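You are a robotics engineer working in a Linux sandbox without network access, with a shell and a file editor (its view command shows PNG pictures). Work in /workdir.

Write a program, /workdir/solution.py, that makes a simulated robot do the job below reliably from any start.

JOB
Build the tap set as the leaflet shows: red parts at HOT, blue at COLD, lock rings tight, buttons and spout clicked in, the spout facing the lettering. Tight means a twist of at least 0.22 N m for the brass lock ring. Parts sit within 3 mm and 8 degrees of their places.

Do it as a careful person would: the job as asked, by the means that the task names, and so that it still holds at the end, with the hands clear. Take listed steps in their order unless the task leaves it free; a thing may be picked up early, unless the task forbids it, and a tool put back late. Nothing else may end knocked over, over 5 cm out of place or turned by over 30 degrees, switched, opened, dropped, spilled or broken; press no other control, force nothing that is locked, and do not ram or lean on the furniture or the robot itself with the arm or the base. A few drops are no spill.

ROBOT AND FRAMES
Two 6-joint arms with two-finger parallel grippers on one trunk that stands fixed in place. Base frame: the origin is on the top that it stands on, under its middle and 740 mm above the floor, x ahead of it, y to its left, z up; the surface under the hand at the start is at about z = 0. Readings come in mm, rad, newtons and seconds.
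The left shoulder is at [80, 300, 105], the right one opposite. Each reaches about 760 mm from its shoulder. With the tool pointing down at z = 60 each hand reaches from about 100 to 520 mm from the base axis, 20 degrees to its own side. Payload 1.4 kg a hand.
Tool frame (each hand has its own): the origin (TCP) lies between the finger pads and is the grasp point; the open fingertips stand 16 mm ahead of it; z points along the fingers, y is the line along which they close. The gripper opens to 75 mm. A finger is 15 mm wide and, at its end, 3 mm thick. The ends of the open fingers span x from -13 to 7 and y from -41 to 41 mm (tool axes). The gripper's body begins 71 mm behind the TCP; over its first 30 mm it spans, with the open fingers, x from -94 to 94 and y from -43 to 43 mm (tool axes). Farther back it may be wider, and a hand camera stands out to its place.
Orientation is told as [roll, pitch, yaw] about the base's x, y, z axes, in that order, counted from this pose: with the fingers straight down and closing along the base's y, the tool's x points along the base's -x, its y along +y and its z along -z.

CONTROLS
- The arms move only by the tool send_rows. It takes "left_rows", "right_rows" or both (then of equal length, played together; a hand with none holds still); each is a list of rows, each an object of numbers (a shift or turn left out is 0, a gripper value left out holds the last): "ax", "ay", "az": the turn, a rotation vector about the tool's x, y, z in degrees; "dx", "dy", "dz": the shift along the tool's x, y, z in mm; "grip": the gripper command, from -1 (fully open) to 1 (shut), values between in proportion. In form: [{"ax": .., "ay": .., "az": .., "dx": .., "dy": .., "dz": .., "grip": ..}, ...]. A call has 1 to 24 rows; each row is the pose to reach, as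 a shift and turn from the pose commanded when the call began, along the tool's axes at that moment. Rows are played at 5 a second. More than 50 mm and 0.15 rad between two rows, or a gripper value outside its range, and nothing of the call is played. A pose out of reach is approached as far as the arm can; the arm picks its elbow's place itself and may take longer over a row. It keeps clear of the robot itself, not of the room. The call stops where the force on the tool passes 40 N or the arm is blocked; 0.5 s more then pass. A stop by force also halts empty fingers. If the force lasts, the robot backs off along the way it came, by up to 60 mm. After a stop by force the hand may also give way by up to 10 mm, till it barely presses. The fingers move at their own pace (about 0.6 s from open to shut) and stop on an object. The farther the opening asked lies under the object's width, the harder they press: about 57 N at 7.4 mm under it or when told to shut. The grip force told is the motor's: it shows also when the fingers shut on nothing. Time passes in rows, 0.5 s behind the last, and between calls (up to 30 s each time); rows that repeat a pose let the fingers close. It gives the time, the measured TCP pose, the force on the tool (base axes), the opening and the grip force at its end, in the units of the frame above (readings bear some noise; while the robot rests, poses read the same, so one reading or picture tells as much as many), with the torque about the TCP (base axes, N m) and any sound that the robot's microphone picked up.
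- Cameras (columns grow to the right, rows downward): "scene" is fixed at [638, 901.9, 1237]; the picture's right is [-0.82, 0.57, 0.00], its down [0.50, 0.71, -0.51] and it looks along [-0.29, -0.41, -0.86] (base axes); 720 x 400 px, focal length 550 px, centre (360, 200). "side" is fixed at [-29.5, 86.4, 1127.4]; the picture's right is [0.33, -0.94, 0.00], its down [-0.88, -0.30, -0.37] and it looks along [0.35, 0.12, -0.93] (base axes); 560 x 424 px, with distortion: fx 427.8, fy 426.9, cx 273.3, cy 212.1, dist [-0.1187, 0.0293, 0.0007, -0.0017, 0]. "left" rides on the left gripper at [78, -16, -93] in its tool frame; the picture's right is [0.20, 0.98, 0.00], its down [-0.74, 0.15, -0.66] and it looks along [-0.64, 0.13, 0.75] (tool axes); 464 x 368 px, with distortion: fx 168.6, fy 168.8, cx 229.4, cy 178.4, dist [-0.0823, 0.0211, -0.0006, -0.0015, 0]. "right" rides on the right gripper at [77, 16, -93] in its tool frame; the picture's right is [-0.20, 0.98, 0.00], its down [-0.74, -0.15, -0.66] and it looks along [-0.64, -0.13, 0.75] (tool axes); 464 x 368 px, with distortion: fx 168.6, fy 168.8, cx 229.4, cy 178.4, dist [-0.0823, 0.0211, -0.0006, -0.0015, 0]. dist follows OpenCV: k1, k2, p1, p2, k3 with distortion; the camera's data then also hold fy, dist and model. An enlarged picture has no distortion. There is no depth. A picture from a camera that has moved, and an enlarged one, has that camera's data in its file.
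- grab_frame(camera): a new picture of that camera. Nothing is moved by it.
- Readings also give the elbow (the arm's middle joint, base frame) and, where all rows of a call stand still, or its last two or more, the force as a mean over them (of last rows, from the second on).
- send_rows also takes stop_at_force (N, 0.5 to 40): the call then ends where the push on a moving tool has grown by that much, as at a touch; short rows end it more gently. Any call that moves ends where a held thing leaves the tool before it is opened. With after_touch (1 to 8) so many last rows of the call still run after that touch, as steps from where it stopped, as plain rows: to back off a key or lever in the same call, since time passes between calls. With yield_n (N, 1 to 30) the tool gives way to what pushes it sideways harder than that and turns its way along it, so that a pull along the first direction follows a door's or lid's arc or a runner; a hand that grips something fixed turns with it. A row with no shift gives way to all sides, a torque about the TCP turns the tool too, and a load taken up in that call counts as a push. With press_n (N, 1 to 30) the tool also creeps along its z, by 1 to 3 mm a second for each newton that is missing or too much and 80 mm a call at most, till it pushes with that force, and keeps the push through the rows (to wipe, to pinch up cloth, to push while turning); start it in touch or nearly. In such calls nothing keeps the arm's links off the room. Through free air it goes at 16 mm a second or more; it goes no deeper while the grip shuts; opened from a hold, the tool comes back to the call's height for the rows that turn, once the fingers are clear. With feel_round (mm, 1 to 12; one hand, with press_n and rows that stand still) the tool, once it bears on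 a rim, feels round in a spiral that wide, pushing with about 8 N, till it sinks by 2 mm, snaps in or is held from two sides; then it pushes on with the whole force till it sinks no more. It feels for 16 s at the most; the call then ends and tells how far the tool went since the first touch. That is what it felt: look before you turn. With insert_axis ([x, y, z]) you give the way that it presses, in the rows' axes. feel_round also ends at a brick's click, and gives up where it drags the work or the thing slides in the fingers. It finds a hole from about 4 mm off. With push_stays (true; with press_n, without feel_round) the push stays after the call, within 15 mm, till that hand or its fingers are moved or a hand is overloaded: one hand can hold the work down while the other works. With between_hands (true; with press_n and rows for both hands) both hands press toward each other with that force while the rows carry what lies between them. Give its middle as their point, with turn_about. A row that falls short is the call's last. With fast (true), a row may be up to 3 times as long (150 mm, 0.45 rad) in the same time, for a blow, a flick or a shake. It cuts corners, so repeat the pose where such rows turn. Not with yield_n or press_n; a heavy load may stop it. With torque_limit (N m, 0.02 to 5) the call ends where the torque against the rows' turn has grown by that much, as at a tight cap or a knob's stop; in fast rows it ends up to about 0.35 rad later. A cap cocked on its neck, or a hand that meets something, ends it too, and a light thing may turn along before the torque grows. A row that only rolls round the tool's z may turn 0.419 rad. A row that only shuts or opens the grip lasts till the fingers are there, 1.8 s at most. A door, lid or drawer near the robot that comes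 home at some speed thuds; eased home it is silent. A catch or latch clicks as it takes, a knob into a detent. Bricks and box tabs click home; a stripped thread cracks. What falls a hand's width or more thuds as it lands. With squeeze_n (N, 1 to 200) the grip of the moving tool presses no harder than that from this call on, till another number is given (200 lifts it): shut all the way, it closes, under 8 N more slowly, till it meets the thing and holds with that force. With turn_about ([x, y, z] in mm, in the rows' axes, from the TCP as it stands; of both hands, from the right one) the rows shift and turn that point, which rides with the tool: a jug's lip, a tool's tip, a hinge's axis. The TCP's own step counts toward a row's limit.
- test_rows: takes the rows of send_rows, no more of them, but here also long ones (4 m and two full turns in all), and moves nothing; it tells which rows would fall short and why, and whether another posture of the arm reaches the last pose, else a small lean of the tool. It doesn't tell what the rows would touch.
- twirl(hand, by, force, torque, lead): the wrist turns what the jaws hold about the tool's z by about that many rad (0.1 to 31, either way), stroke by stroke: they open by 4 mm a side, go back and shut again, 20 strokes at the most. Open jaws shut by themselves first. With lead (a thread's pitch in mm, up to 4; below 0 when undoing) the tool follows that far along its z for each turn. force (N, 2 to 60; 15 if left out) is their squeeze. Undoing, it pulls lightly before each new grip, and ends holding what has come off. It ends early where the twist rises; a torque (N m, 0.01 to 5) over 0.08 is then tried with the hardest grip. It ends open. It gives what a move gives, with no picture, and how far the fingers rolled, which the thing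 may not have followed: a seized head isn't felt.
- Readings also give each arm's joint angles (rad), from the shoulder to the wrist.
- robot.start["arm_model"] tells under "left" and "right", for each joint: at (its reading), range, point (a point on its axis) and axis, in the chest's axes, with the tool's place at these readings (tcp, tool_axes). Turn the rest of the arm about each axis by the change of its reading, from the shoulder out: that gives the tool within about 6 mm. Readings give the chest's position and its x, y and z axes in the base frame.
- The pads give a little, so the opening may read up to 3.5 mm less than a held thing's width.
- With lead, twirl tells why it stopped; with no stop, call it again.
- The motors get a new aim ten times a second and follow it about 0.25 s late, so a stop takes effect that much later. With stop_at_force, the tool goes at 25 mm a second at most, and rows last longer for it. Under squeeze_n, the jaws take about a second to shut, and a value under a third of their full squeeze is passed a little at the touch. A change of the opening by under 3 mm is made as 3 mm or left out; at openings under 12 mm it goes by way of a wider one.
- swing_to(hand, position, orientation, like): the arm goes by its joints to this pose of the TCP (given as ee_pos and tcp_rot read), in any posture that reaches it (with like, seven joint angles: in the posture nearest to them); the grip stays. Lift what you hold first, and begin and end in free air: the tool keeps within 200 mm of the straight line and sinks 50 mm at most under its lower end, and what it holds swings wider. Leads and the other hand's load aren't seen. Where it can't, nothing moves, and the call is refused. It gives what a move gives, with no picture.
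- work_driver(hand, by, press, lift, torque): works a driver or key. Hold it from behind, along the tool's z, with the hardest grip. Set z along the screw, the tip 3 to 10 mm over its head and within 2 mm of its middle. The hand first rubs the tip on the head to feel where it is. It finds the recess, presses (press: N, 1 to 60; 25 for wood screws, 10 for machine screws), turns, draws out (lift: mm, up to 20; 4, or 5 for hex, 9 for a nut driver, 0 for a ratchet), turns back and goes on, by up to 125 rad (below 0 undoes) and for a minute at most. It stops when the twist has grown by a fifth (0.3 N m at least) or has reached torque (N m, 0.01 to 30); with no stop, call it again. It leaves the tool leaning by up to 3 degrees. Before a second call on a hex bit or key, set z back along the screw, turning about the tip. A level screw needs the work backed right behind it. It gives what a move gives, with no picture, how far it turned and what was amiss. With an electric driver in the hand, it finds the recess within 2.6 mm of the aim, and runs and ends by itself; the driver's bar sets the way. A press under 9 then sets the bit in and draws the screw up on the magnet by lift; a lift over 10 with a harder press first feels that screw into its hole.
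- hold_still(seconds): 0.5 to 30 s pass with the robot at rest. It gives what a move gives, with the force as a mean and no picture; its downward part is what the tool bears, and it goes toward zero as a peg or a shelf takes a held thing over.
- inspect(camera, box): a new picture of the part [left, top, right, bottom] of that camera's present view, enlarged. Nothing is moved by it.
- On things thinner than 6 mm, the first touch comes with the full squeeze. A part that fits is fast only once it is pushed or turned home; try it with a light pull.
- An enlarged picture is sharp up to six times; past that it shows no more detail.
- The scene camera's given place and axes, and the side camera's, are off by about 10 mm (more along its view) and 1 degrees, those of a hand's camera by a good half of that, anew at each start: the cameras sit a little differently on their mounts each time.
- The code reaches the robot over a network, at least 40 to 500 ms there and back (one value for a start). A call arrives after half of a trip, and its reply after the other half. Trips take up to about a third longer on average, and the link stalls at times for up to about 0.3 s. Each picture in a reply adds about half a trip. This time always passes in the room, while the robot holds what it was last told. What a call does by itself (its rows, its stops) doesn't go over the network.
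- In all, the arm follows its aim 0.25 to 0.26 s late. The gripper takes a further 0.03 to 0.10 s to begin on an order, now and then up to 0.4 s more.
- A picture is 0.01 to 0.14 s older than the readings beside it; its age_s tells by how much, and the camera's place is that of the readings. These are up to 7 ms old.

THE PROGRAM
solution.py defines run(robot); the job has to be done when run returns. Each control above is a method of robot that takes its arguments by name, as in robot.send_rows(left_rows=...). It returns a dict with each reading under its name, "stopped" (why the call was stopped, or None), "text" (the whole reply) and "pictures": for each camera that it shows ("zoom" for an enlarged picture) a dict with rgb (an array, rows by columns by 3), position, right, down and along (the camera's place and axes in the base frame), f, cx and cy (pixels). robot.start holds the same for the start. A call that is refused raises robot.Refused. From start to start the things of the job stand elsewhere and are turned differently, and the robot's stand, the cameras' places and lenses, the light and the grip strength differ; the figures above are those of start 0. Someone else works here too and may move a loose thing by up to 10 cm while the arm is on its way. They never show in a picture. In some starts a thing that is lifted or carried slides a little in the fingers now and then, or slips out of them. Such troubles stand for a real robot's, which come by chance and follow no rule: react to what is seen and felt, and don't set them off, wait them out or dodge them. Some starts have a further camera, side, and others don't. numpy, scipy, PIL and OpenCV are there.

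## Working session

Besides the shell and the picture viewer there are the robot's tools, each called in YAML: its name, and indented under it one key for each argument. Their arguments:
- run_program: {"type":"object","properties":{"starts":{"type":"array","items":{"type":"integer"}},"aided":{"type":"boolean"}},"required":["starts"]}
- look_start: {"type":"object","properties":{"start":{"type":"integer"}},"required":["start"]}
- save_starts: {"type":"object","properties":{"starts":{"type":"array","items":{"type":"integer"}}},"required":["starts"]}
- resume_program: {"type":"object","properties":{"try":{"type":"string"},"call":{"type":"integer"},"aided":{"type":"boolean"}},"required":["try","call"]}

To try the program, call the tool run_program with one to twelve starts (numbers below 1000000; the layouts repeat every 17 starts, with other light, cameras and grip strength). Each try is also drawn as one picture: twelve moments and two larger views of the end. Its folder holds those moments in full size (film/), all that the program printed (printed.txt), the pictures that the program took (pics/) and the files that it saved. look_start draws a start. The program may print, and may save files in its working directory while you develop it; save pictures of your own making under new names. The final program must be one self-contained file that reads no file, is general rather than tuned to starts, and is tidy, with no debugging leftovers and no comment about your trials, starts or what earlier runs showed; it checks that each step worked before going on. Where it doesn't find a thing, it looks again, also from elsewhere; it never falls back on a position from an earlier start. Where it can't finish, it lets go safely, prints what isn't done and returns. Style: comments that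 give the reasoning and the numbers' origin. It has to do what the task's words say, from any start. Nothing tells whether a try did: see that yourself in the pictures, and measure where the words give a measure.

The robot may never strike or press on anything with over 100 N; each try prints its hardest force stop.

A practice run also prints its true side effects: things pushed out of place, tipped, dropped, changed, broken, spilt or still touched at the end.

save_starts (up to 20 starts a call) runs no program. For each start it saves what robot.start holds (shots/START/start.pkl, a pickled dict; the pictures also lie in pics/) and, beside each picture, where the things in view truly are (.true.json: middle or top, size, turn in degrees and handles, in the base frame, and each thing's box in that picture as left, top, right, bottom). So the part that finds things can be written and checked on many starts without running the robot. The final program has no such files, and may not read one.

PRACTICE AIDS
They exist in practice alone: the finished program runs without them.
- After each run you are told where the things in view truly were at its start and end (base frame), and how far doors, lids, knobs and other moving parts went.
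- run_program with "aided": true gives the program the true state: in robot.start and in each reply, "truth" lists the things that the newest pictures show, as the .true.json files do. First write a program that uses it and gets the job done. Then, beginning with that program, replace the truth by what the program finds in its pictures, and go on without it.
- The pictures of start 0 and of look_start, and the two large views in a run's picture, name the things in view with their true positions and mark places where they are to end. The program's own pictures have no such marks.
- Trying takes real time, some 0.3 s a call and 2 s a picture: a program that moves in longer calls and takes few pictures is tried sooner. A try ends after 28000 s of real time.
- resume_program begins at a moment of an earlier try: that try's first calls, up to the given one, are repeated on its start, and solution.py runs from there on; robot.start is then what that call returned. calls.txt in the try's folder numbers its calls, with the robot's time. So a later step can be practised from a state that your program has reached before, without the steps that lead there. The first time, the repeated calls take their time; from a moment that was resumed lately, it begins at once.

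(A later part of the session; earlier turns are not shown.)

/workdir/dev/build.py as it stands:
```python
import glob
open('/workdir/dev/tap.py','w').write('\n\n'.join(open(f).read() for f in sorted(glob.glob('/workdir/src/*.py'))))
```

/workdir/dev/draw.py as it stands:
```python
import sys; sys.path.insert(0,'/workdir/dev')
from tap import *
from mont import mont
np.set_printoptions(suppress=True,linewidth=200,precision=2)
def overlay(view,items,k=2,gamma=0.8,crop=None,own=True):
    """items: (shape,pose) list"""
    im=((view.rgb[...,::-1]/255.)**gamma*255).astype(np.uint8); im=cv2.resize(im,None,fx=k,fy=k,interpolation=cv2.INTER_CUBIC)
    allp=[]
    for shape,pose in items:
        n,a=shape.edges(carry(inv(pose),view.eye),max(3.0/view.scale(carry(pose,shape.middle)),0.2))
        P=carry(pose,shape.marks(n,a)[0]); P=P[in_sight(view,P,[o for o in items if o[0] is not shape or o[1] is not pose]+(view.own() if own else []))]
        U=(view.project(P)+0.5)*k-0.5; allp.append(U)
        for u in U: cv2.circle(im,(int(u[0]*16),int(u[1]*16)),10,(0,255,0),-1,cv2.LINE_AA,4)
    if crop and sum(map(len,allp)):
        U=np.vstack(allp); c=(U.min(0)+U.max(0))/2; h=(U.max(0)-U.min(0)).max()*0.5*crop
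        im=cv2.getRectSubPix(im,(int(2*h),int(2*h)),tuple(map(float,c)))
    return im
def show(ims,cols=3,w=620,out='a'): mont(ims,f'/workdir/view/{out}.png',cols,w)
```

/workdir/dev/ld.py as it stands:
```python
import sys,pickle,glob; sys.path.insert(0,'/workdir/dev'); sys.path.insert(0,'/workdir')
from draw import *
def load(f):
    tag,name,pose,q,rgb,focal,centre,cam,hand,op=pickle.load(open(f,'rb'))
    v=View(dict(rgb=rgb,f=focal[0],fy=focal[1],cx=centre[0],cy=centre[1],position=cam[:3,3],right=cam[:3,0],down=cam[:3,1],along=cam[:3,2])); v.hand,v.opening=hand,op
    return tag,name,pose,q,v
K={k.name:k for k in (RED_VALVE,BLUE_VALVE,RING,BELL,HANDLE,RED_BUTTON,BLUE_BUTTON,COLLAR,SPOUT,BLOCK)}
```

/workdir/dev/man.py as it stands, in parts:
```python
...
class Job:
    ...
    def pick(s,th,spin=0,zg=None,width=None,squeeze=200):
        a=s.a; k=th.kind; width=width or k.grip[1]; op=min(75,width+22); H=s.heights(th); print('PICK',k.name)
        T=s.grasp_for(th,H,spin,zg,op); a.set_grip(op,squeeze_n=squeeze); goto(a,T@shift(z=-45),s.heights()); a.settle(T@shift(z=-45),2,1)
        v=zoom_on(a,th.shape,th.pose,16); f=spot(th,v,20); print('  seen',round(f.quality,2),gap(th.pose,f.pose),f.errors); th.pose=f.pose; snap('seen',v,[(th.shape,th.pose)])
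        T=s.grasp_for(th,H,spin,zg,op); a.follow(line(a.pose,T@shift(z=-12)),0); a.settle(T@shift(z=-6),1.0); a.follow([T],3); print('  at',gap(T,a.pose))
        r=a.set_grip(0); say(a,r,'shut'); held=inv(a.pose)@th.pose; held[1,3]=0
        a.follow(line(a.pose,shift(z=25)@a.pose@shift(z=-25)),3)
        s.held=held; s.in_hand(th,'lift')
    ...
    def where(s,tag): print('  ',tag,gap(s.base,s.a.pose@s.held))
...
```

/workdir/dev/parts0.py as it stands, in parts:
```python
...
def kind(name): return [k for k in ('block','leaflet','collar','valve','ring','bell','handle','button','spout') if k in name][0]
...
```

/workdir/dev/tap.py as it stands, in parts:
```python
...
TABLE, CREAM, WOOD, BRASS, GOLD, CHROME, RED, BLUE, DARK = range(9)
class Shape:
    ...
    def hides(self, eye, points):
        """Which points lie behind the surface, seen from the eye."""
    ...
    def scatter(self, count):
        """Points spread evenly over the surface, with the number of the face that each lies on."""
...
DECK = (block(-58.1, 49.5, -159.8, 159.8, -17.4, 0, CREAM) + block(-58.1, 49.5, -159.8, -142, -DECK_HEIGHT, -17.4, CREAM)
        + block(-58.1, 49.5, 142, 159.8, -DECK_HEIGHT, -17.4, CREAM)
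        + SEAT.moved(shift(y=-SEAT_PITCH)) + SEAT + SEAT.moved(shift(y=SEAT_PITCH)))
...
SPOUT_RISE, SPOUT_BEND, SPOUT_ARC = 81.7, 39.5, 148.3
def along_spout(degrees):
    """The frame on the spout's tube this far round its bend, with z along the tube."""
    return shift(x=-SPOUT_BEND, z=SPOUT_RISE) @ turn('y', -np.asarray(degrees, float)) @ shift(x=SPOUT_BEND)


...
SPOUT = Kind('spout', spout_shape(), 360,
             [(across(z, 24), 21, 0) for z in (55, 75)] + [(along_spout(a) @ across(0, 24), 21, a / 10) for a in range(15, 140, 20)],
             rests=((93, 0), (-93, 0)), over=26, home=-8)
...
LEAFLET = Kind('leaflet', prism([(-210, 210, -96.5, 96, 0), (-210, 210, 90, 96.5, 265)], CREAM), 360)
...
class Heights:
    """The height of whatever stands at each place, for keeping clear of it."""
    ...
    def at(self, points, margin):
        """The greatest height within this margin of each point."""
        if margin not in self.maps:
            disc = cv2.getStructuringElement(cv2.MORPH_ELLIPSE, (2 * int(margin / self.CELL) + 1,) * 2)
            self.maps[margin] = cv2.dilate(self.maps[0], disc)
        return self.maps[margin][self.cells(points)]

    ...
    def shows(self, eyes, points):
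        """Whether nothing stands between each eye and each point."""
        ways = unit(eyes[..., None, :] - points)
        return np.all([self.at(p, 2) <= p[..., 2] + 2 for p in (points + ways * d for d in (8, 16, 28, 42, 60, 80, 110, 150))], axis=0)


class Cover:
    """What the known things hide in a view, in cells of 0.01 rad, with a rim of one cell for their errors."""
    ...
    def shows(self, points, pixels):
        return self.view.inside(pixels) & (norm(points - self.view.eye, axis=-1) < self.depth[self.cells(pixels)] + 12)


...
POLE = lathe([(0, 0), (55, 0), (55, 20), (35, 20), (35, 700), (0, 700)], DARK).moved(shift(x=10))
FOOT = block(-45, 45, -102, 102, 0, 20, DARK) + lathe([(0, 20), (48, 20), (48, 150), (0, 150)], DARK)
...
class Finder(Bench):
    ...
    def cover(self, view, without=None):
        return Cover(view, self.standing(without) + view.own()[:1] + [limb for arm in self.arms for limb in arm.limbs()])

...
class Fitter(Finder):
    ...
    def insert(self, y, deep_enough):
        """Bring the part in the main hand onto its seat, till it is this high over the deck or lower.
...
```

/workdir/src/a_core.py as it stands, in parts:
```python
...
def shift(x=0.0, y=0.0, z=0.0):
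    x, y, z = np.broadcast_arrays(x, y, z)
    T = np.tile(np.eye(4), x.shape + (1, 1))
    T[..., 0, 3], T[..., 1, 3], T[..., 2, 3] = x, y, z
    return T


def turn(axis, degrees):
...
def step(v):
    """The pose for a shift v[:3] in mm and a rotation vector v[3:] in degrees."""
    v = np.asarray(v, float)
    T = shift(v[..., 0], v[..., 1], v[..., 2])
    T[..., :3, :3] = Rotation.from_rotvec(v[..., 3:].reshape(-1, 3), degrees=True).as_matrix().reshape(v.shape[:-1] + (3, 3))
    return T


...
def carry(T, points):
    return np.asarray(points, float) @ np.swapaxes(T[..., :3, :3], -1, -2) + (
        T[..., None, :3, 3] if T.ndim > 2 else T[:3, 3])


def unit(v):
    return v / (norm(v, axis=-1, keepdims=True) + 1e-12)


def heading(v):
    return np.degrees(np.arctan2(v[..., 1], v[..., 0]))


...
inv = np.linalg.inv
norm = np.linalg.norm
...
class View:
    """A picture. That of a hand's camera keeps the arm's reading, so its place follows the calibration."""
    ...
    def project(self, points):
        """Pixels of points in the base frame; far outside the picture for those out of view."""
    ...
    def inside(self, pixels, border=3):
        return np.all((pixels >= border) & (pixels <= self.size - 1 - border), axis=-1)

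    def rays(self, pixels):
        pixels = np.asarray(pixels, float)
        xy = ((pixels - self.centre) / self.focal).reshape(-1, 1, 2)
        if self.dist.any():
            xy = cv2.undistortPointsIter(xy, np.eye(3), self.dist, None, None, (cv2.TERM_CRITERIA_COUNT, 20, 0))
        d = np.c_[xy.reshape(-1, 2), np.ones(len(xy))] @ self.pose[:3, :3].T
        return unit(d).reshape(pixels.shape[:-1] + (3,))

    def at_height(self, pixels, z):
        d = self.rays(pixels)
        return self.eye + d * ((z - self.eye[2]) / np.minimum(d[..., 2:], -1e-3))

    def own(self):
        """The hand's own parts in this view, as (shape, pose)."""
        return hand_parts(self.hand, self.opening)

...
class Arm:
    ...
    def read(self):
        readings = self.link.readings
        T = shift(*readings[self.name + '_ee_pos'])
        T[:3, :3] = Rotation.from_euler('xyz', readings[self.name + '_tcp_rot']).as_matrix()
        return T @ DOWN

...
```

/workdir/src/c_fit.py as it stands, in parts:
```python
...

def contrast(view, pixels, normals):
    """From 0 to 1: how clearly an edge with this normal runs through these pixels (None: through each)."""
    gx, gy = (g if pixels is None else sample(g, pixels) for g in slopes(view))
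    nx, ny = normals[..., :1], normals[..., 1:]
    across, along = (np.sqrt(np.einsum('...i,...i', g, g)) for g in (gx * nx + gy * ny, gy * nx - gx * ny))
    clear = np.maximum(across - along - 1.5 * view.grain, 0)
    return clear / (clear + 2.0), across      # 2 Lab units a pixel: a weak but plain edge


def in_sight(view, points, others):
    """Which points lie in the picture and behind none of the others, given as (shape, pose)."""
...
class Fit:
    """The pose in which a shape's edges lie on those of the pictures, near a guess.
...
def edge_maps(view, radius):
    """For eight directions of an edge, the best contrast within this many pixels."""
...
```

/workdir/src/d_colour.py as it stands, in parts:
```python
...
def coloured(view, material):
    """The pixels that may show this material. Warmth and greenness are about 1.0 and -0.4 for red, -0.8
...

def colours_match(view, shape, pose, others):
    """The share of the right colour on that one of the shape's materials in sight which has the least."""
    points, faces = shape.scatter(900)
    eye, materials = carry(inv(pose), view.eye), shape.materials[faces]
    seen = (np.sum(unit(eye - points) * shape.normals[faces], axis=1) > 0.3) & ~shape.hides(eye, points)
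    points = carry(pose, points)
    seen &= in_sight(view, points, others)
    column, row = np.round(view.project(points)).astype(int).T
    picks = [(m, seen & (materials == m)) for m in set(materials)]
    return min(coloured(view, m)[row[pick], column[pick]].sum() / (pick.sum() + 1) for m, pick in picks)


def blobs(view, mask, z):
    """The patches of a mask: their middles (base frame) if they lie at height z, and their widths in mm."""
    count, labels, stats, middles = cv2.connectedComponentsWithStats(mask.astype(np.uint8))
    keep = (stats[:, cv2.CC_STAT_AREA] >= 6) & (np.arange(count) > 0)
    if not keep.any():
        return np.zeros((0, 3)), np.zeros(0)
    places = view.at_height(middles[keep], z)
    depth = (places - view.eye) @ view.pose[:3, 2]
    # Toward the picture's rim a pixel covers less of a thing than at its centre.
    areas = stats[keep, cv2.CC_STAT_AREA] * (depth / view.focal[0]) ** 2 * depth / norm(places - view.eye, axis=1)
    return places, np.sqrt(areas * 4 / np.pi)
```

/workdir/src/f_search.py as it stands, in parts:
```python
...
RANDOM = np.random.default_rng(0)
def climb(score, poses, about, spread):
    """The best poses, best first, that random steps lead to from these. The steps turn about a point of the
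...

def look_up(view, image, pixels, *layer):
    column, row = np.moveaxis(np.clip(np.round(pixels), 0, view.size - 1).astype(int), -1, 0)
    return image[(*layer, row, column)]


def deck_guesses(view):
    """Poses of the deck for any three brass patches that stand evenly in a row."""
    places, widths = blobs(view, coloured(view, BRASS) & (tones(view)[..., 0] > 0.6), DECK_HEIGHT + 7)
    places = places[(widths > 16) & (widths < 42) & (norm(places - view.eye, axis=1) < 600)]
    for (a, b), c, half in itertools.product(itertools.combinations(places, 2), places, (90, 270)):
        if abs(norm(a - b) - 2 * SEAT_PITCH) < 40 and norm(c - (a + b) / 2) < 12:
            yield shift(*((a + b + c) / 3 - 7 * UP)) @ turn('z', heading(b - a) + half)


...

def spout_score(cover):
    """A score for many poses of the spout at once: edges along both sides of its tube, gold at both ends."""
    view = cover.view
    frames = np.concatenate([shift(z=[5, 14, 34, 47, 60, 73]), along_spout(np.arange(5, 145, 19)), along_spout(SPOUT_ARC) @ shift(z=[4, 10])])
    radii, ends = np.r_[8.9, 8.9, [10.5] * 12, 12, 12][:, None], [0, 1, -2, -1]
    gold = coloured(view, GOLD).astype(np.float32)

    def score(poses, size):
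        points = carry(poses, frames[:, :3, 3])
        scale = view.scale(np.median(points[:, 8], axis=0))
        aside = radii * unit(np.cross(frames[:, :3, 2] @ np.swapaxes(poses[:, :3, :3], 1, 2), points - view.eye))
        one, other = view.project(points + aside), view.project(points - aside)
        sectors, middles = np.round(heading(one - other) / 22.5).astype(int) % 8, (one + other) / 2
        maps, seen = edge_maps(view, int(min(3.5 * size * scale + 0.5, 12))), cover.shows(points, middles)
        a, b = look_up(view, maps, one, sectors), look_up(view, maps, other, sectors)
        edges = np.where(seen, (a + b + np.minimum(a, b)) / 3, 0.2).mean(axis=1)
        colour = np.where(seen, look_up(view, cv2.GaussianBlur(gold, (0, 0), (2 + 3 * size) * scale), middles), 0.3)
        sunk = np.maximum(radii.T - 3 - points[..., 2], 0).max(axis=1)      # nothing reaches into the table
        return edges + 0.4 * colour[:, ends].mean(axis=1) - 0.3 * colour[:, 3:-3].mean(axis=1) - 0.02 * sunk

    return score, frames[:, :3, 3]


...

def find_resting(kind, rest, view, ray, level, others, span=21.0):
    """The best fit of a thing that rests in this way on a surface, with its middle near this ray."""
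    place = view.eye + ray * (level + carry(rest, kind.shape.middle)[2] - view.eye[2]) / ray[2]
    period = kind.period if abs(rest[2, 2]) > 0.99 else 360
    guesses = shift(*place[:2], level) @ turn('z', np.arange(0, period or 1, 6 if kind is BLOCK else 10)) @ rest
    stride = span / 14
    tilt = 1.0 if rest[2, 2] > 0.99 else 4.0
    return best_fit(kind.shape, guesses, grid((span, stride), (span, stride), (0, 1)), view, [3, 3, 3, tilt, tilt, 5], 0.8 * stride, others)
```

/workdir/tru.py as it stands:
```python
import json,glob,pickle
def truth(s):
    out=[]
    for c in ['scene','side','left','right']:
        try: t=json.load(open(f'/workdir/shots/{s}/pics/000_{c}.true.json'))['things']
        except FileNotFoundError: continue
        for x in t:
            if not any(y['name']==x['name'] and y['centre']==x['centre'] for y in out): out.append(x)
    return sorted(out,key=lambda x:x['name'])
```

View /workdir/view/a.png

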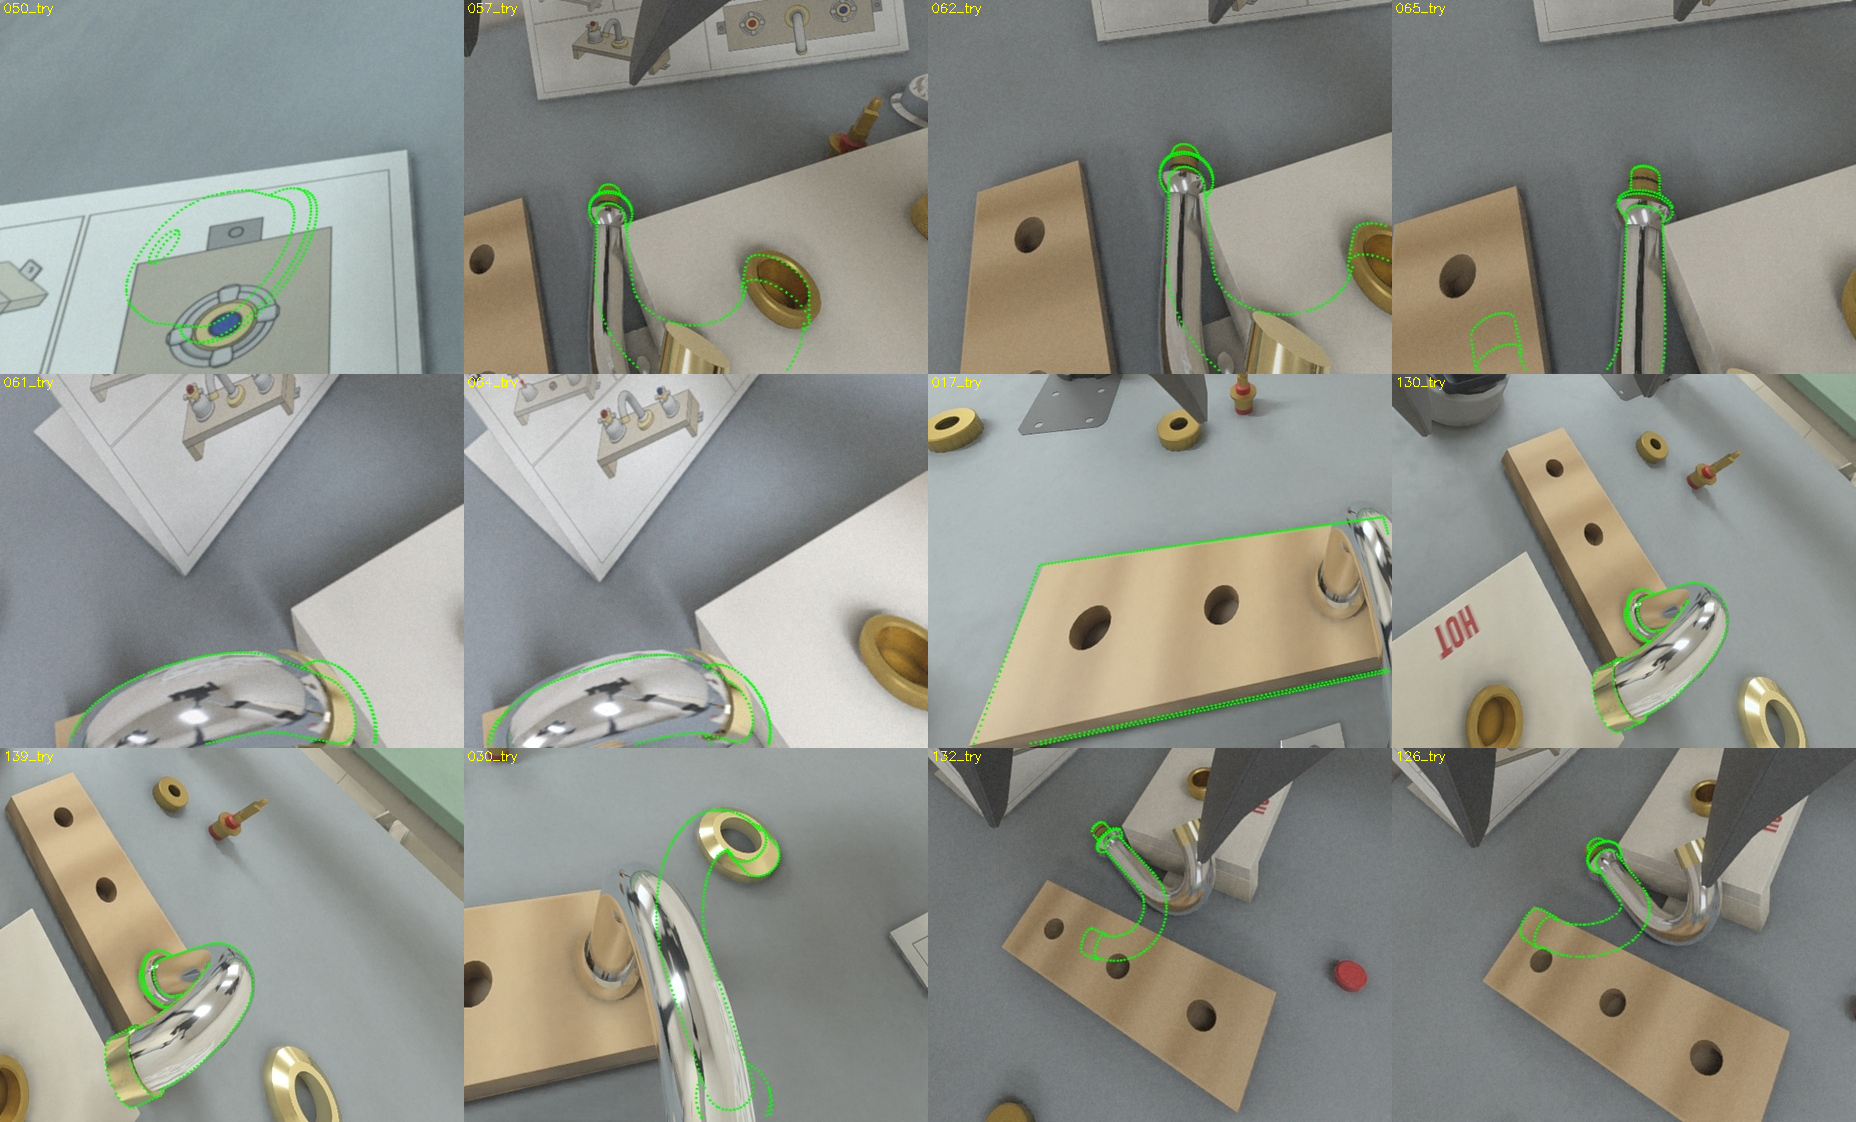

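```bash
cd /workdir && python3 - <<'E'
def sub(f,a,b,n=1):
    s=open(f).read(); assert s.count(a)>=1,(f,a); open(f,'w').write(s.replace(a,b) if n==0 else s.replace(a,b,n))
def between(f,a,b,new):
    s=open(f).read(); i=s.index(a); j=s.index(b,i) if b else len(s); open(f,'w').write(s[:i]+new+s[j:])
S='src/f_search.py'
between(S,'def spout_score','def find_resting','''TUBE = np.concatenate([shift(z=[5, 14, 34, 47, 60, 73]), along_spout(np.arange(5, 145, 19)), along_spout(SPOUT_ARC) @ shift(z=[4, 10])])
TUBE_RADII = np.r_[8.9, 8.9, [10.5] * 12, 12, 12]


def spouts_on(view, ray, count=60000):
    """Poses of the spout with some part of its tube on this ray: standing, lying flat, or leaning on something."""
    lying, flat = np.arange(count) % 6 > 0, np.arange(count) % 6 > 3
    yaws, rolls = RANDOM.uniform(0, 360, (2, count))
    tilts = lying * 90 + RANDOM.normal(size=count) * np.where(lying, 14, 3)
    poses = turn('z', yaws) @ turn('x', tilts) @ turn('z', np.where(flat, rolls // 180 * 180 + RANDOM.normal(0, 8, count), rolls))
    points = carry(poses, TUBE[:, :3, 3])
    anchors = points[np.arange(count), RANDOM.integers(len(TUBE), size=count)]
    heights = anchors[:, 2] - points[..., 2].min(axis=1) + 9 + RANDOM.exponential(4, count)
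    return shift(*(view.on_ray(ray, heights) - anchors).T) @ poses


def find_spout(cover, heights, poses):
    """The best poses of the spout near these, and the score of the first: edges along both sides of its
    tube, gold at both its ends, and none of it inside the table or another thing."""
    view = cover.view
    gold = coloured(view, GOLD).astype(np.float32)

    def score(poses, size):
        points = carry(poses, TUBE[:, :3, 3])
        scale = view.scale(np.median(points[:, 8], axis=0))
        aside = TUBE_RADII[:, None] * unit(np.cross(TUBE[:, :3, 2] @ np.swapaxes(poses[:, :3, :3], 1, 2), points - view.eye))
        one, other = view.project(points + aside), view.project(points - aside)
        sectors, middles = np.round(heading(one - other) / 22.5).astype(int) % 8, (one + other) / 2
        maps, seen = edge_maps(view, int(min(3.5 * size * scale + 0.5, 12))), cover.shows(points, middles)
        a, b = look_up(view, maps, one, sectors), look_up(view, maps, other, sectors)
        edges = np.where(seen, (a + b + np.minimum(a, b)) / 3, 0.15).mean(axis=1)
        colour = np.where(seen, look_up(view, cv2.GaussianBlur(gold, (0, 0), (2 + 3 * size) * scale), middles), 0.25)
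        floors = heights.at(points, 0) * (np.arange(len(TUBE)) > 1)      # the spigot may stand in a hole
        sunk = np.clip(floors + TUBE_RADII - 5 - points[..., 2], 0, 15).mean(axis=1)
        return edges + 0.4 * colour[:, [0, 1, -2, -1]].mean(axis=1) - 0.2 * colour[:, 3:-3].mean(axis=1) - 0.08 * sunk

    poses = climb(score, poses, SPOUT.shape.middle, [4, 6, 4, 6, 4, 6])
    return poses, score(poses[:1], 0.12)[0]


def fit_spout(cover, heights, guess, others):
    """The best fit of the spout within some 10 mm and 10 degrees of a guess."""
    about = shift(*SPOUT.shape.middle)
    poses = find_spout(cover, heights, guess @ about @ step(RANDOM.normal(size=(8000, 6)) * [7, 7, 7, 7, 7, 7]) @ inv(about))[0]
    return max((Fit(SPOUT.shape, pose, [cover.view], [4] * 6, (2, 1.2, 0.7, 0.4), others) for pose in poses[:3]), key=lambda fit: fit.quality)


''')
sub(S,"place = view.eye + ray * (level + carry(rest, kind.shape.middle)[2] - view.eye[2]) / ray[2]","place = view.on_ray(ray, level + carry(rest, kind.shape.middle)[2])")
sub('src/a_core.py','''    def at_height(self, pixels, z):
        d = self.rays(pixels)
        return self.eye + d * ((z - self.eye[2]) / np.minimum(d[..., 2:], -1e-3))''','''    def on_ray(self, rays, z):
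        return self.eye + rays * ((z - self.eye[2]) / np.minimum(rays[..., 2], -1e-3))[..., None]

    def at_height(self, pixels, z):
        return self.on_ray(self.rays(pixels), z)''')
between('src/d_colour.py','def colours_match','def blobs','''def appearance(view, shape, pose, others):
    """How much of a shape's near side is in sight, and the share of the right colour on that one of its
    materials which has the least."""
    points, faces = shape.scatter(900)
    eye, materials = carry(inv(pose), view.eye), shape.materials[faces]
    near = (np.sum(unit(eye - points) * shape.normals[faces], axis=1) > 0.3) & ~shape.hides(eye, points)
    points = carry(pose, points)
    seen = near & in_sight(view, points, others)
    pixels = view.project(points)
    picks = [(m, seen & (materials == m)) for m in set(materials)]
    shares = [look_up(view, coloured(view, m), pixels[pick]).mean() for m, pick in picks if pick.sum() > 4]
    return seen.sum() / near.sum(), min(shares, default=0.0)


''')
s=open(S).read(); i=s.index('def look_up'); j=s.index('def deck_guesses'); lu=s[i:j]; open(S,'w').write(s[:i]+s[j:])
sub('src/c_fit.py','def contrast(',lu+'def contrast(')
sub('src/c_fit.py','''    column, row = np.moveaxis(np.clip(np.round(pixels), 0, view.size - 1).astype(int), -1, 0)
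    values = edge_maps(view, int(min(tolerance * scale, 12)))[sectors, row, column] * view.inside(pixels)''','''    values = look_up(view, edge_maps(view, int(min(tolerance * scale, 12))), pixels, sectors) * view.inside(pixels)''')
E
python3 dev/build.py; cat >> dev/ld.py <<'E'
K['leaflet']=LEAFLET
def load2(f):
    D=pickle.load(open(f,'rb')); v=View(D['view']); v.hand,v.opening=D['view']['hand'],D['view']['opening']
    D['standing']=[(POLE,np.eye(4)),(FOOT,shift(60,300)),(FOOT,shift(60,-300))]+[(K[n].shape,p) for n,p in D['things']]+[(DECK,D['deck'])]
    return D,v
E
cat > dev/s4.py <<'E'
from ld import *
from tru import truth
import time
for s in map(int,sys.argv[1:]):
    tc=[t for t in truth(s) if t['name']=='silver spout'][0]['centre']; out=[]
    for f in sorted(glob.glob(f'runs/024_start{s}/[0-9]*.pkl')):
        D,v=load2(f)
        if D['tag']=='scan': wide=v; out.append('\n  ')
        if D['tag']=='seedspout':
            ray=D['more'][0]; near=norm(np.cross(ray,tc-wide.eye))
            if near>90 and RANDOM.random()<.6: continue
            P,sc=find_spout(Cover(wide,D['standing']+wide.own()[:1]),Heights(D['standing']),spouts_on(wide,ray))
            out.append('%s%.2f/%.0f'%('*'*int(near<90),sc,norm(carry(P[0],SPOUT.shape.middle)-tc)))
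    print(s,*out,time.process_time())
E
python3 dev/s4.py 0 2 3 5 7 10 11 14 15 | grep -v '^ *$'
```

```text
0 
   *0.82/4 
   1.603981849
2 
   0.36/504 0.52/425 
   *0.81/65 *0.68/12 *0.80/65 
   *1.03/8 
   6.750907428
3 
   0.38/343 
   *0.47/64 
   0.31/572 
   *0.78/9 *0.79/38 *0.78/38 
   *0.66/9 *0.69/22 *0.67/23 
   0.40/207 0.40/569 0.43/503 
   0.33/489 0.42/382 
   *0.82/6 *0.82/5 *0.81/5 *0.80/37 
   *0.72/47 24.246701263
5 
   *0.65/88 
   0.51/453 0.52/453 0.49/366 
   0.43/349 
   *0.55/77 *0.52/25 *0.45/140 *0.55/57 *0.52/69 
   0.41/322 0.51/310 
   0.40/237 
   0.52/409 
   0.51/435 
   *0.57/51 *0.64/50 *0.63/45 
   *0.92/101 0.40/323 *0.80/81 *0.51/57 *0.88/108 0.43/319 *0.90/117 *0.92/103 *0.73/146 *0.79/74 0.51/312 *0.87/110 
   48.552663027
7 
   *0.93/64 
   49.396270877
10 
   *1.01/12 
   50.221942756
11 
   *0.68/87 *0.67/21 *0.64/36 0.35/369 0.62/339 
   *0.82/9 
   55.030780035
14 
   *0.79/1 *0.80/1 *0.81/3 0.30/381 *0.81/6 
   59.041358984
15 
   *0.65/84 0.66/289 *0.69/71 *0.69/19 0.56/194 
   0.68/260 0.61/260 0.67/263 0.62/230 
   *0.89/83 *0.91/34 *0.88/81 
   0.54/172 
   0.70/294 *0.83/29 0.62/310 *0.80/7 *0.72/28 *0.75/18 
   *0.91/51 0.46/219 *0.91/40 *0.90/45 
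   0.57/272 0.52/412 0.55/282 81.064353728
```

```bash
cd /workdir && cat > dev/s5.py <<'E'
from ld import *
from tru import truth
ims=[]
for s in map(int,sys.argv[1:]):
    tc=[t for t in truth(s) if t['name']=='silver spout'][0]['centre']; last=None
    for f in sorted(glob.glob(f'runs/024_start{s}/[0-9]*.pkl')):
        D,v=load2(f)
        if D['tag']=='scan': wide=v
        if D['tag']=='seedspout' and last is not wide:
            ray=D['more'][0]; near=norm(np.cross(ray,tc-wide.eye))
            if near>90: continue
            P,sc=find_spout(Cover(wide,D['standing']+wide.own()[:1]),Heights(D['standing']),spouts_on(wide,ray))
            e=norm(carry(P[0],SPOUT.shape.middle)-tc)
            if sc>.6 and e>15:
                last=wide; im=overlay(wide,[(SPOUT.shape,P[0])],k=3,crop=1.7)[::-1,::-1].copy(); im=cv2.resize(im,(300,300)); cv2.putText(im,'%d %s %.2f %.0f z%.0f'%(s,f[-7:-4],sc,e,carry(P[0],SPOUT.shape.middle)[2]),(3,15),0,.5,(0,255,255),1); ims.append(im)
print(len(ims)); show(ims[:18],6,300)
E
python3 dev/s5.py 2 3 5 7 11 15
```

```text
15
```

View /workdir/view/a.png

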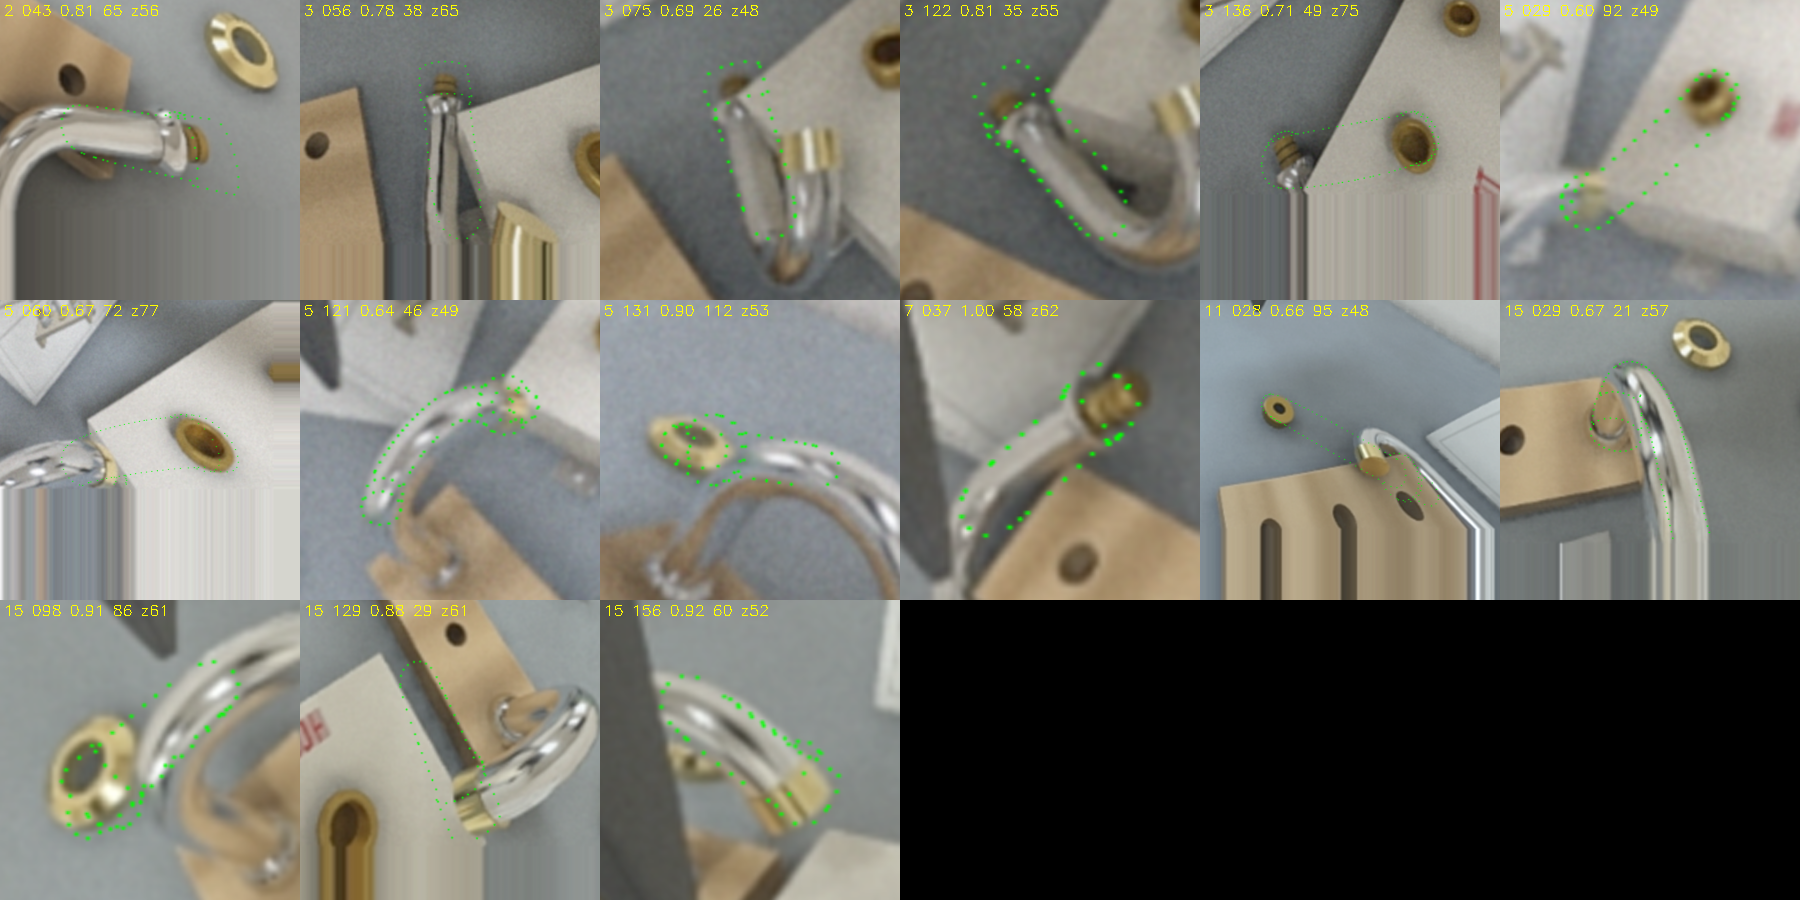

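```bash
cd /workdir && cat > dev/ed.py <<'E'
def sub(f,a,b,n=1):
    f='/workdir/src/'+f; s=open(f).read(); assert s.count(a)>=1,(f,a); open(f,'w').write(s.replace(a,b) if n==0 else s.replace(a,b,n))
def between(f,a,b,new):
    f='/workdir/src/'+f; s=open(f).read(); i=s.index(a); j=s.index(b,i) if b else len(s); open(f,'w').write(s[:i]+new+s[j:])
E
python3 - <<'E'
import sys; sys.path.insert(0,'dev')
from ed import *
between('f_search.py',"        aside = TUBE_RADII","    poses = climb(score, poses, SPOUT",'''        sight = unit(points - view.eye)
        aside = np.cross(TUBE[:, :3, 2] @ np.swapaxes(poses[:, :3, :3], 1, 2), sight)
        one, other = (view.project(points + side * TUBE_RADII[:, None] * unit(aside)) for side in (1, -1))
        sectors, middles = np.round(heading(one - other) / 22.5).astype(int) % 8, (one + other) / 2
        maps, seen = edge_maps(view, int(min(3.5 * size * scale + 0.5, 12))), cover.shows(points, middles)
        a, b = look_up(view, maps, one, sectors), look_up(view, maps, other, sectors)
        colour = np.where(seen, look_up(view, cv2.GaussianBlur(gold, (0, 0), (2 + 3 * size) * scale), middles), 0.25)
        # Seen end-on, or with one leg behind the other, several places on the tube would claim the same pixels.
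        edges = np.mean(np.where(seen, (a + b + np.minimum(a, b)) / 3, 0.15) * norm(aside, axis=-1), axis=1)
        apart = np.clip(np.abs(np.sum(poses[:, :3, 1] * sight[:, 8], axis=1)) / 0.3, 0.5, 1)
        floors = heights.at(points, 0) * (np.arange(len(TUBE)) > 1)      # the spigot may stand in a hole
        free = points[..., 2] - floors - TUBE_RADII
        misplaced = 0.08 * np.clip(-free - 5, 0, 15).mean(axis=1) + 0.01 * np.maximum(free.min(axis=1) - 8, 0)
        return apart * (edges + 0.3 * colour[:, [0, 1, -2, -1]].mean(axis=1)) - 0.1 * colour[:, 3:-3].mean(axis=1) - misplaced

''')
E
python3 dev/build.py; python3 dev/s4.py 0 2 3 5 7 10 11 14 15 | tr '\n' '|' | tr -s ' |'; python3 dev/s5.py 2 3 5 7 11 15
```

```text
0 | *0.70/6 | | | 1.66160609|2 | 0.30/437 0.36/436 | *0.62/12 *0.62/13 *0.62/15 | *0.89/8 | | | | | | 6.987196607|3 | 0.26/354 | *0.40/73 | 0.23/537 | *0.64/6 *0.66/10 *0.65/10 | | | *0.53/7 *0.51/12 *0.51/36 | | 0.32/230 0.28/554 0.30/577 | 0.26/548 0.34/377 | | *0.66/5 *0.66/5 *0.66/5 *0.66/6 | | *0.50/38 24.483765653|5 | | *0.44/100 | 0.28/448 0.38/444 0.36/366 | 0.35/372 | | *0.38/46 *0.39/43 *0.31/76 *0.40/81 *0.30/78 | 0.29/336 0.33/310 | | 0.31/171 | 0.29/369 | 0.34/412 | *0.50/43 *0.49/37 *0.49/38 | *0.61/81 0.32/301 *0.61/85 *0.32/25 *0.61/83 0.37/318 *0.59/99 *0.56/75 *0.59/89 *0.61/83 0.37/320 *0.61/95 | 52.817677446|7 | | *0.69/5 | | | | | | | 53.828566635|10 | | *0.81/12 | | | | 54.831712915|11 | | *0.54/29 *0.52/15 *0.51/12 0.27/354 0.35/369 | *0.65/6 | 60.783788614|14 | | *0.61/38 *0.59/104 *0.60/36 0.24/383 *0.57/6 | | 65.832563952|15 | | *0.54/87 0.39/363 *0.54/84 *0.55/13 0.39/310 | | 0.44/256 0.43/257 0.44/272 0.42/250 | | *0.63/65 *0.64/66 *0.64/63 | | 0.36/177 | | 0.45/385 *0.61/39 0.49/195 *0.65/46 *0.68/39 *0.66/48 | | |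 *0.66/46 0.37/193 *0.66/58 *0.66/54 | 0.40/229 0.46/401 0.41/325 93.120434425|6
```

```bash
cd /workdir && sed -i 's/sc>.6 and e>15/sc>.48 and e>20/; s/show(ims\[:18\],6,300)/show(ims[:12],6,300)/' dev/s5.py && python3 dev/s5.py 5 14 15
```

```text
7
```

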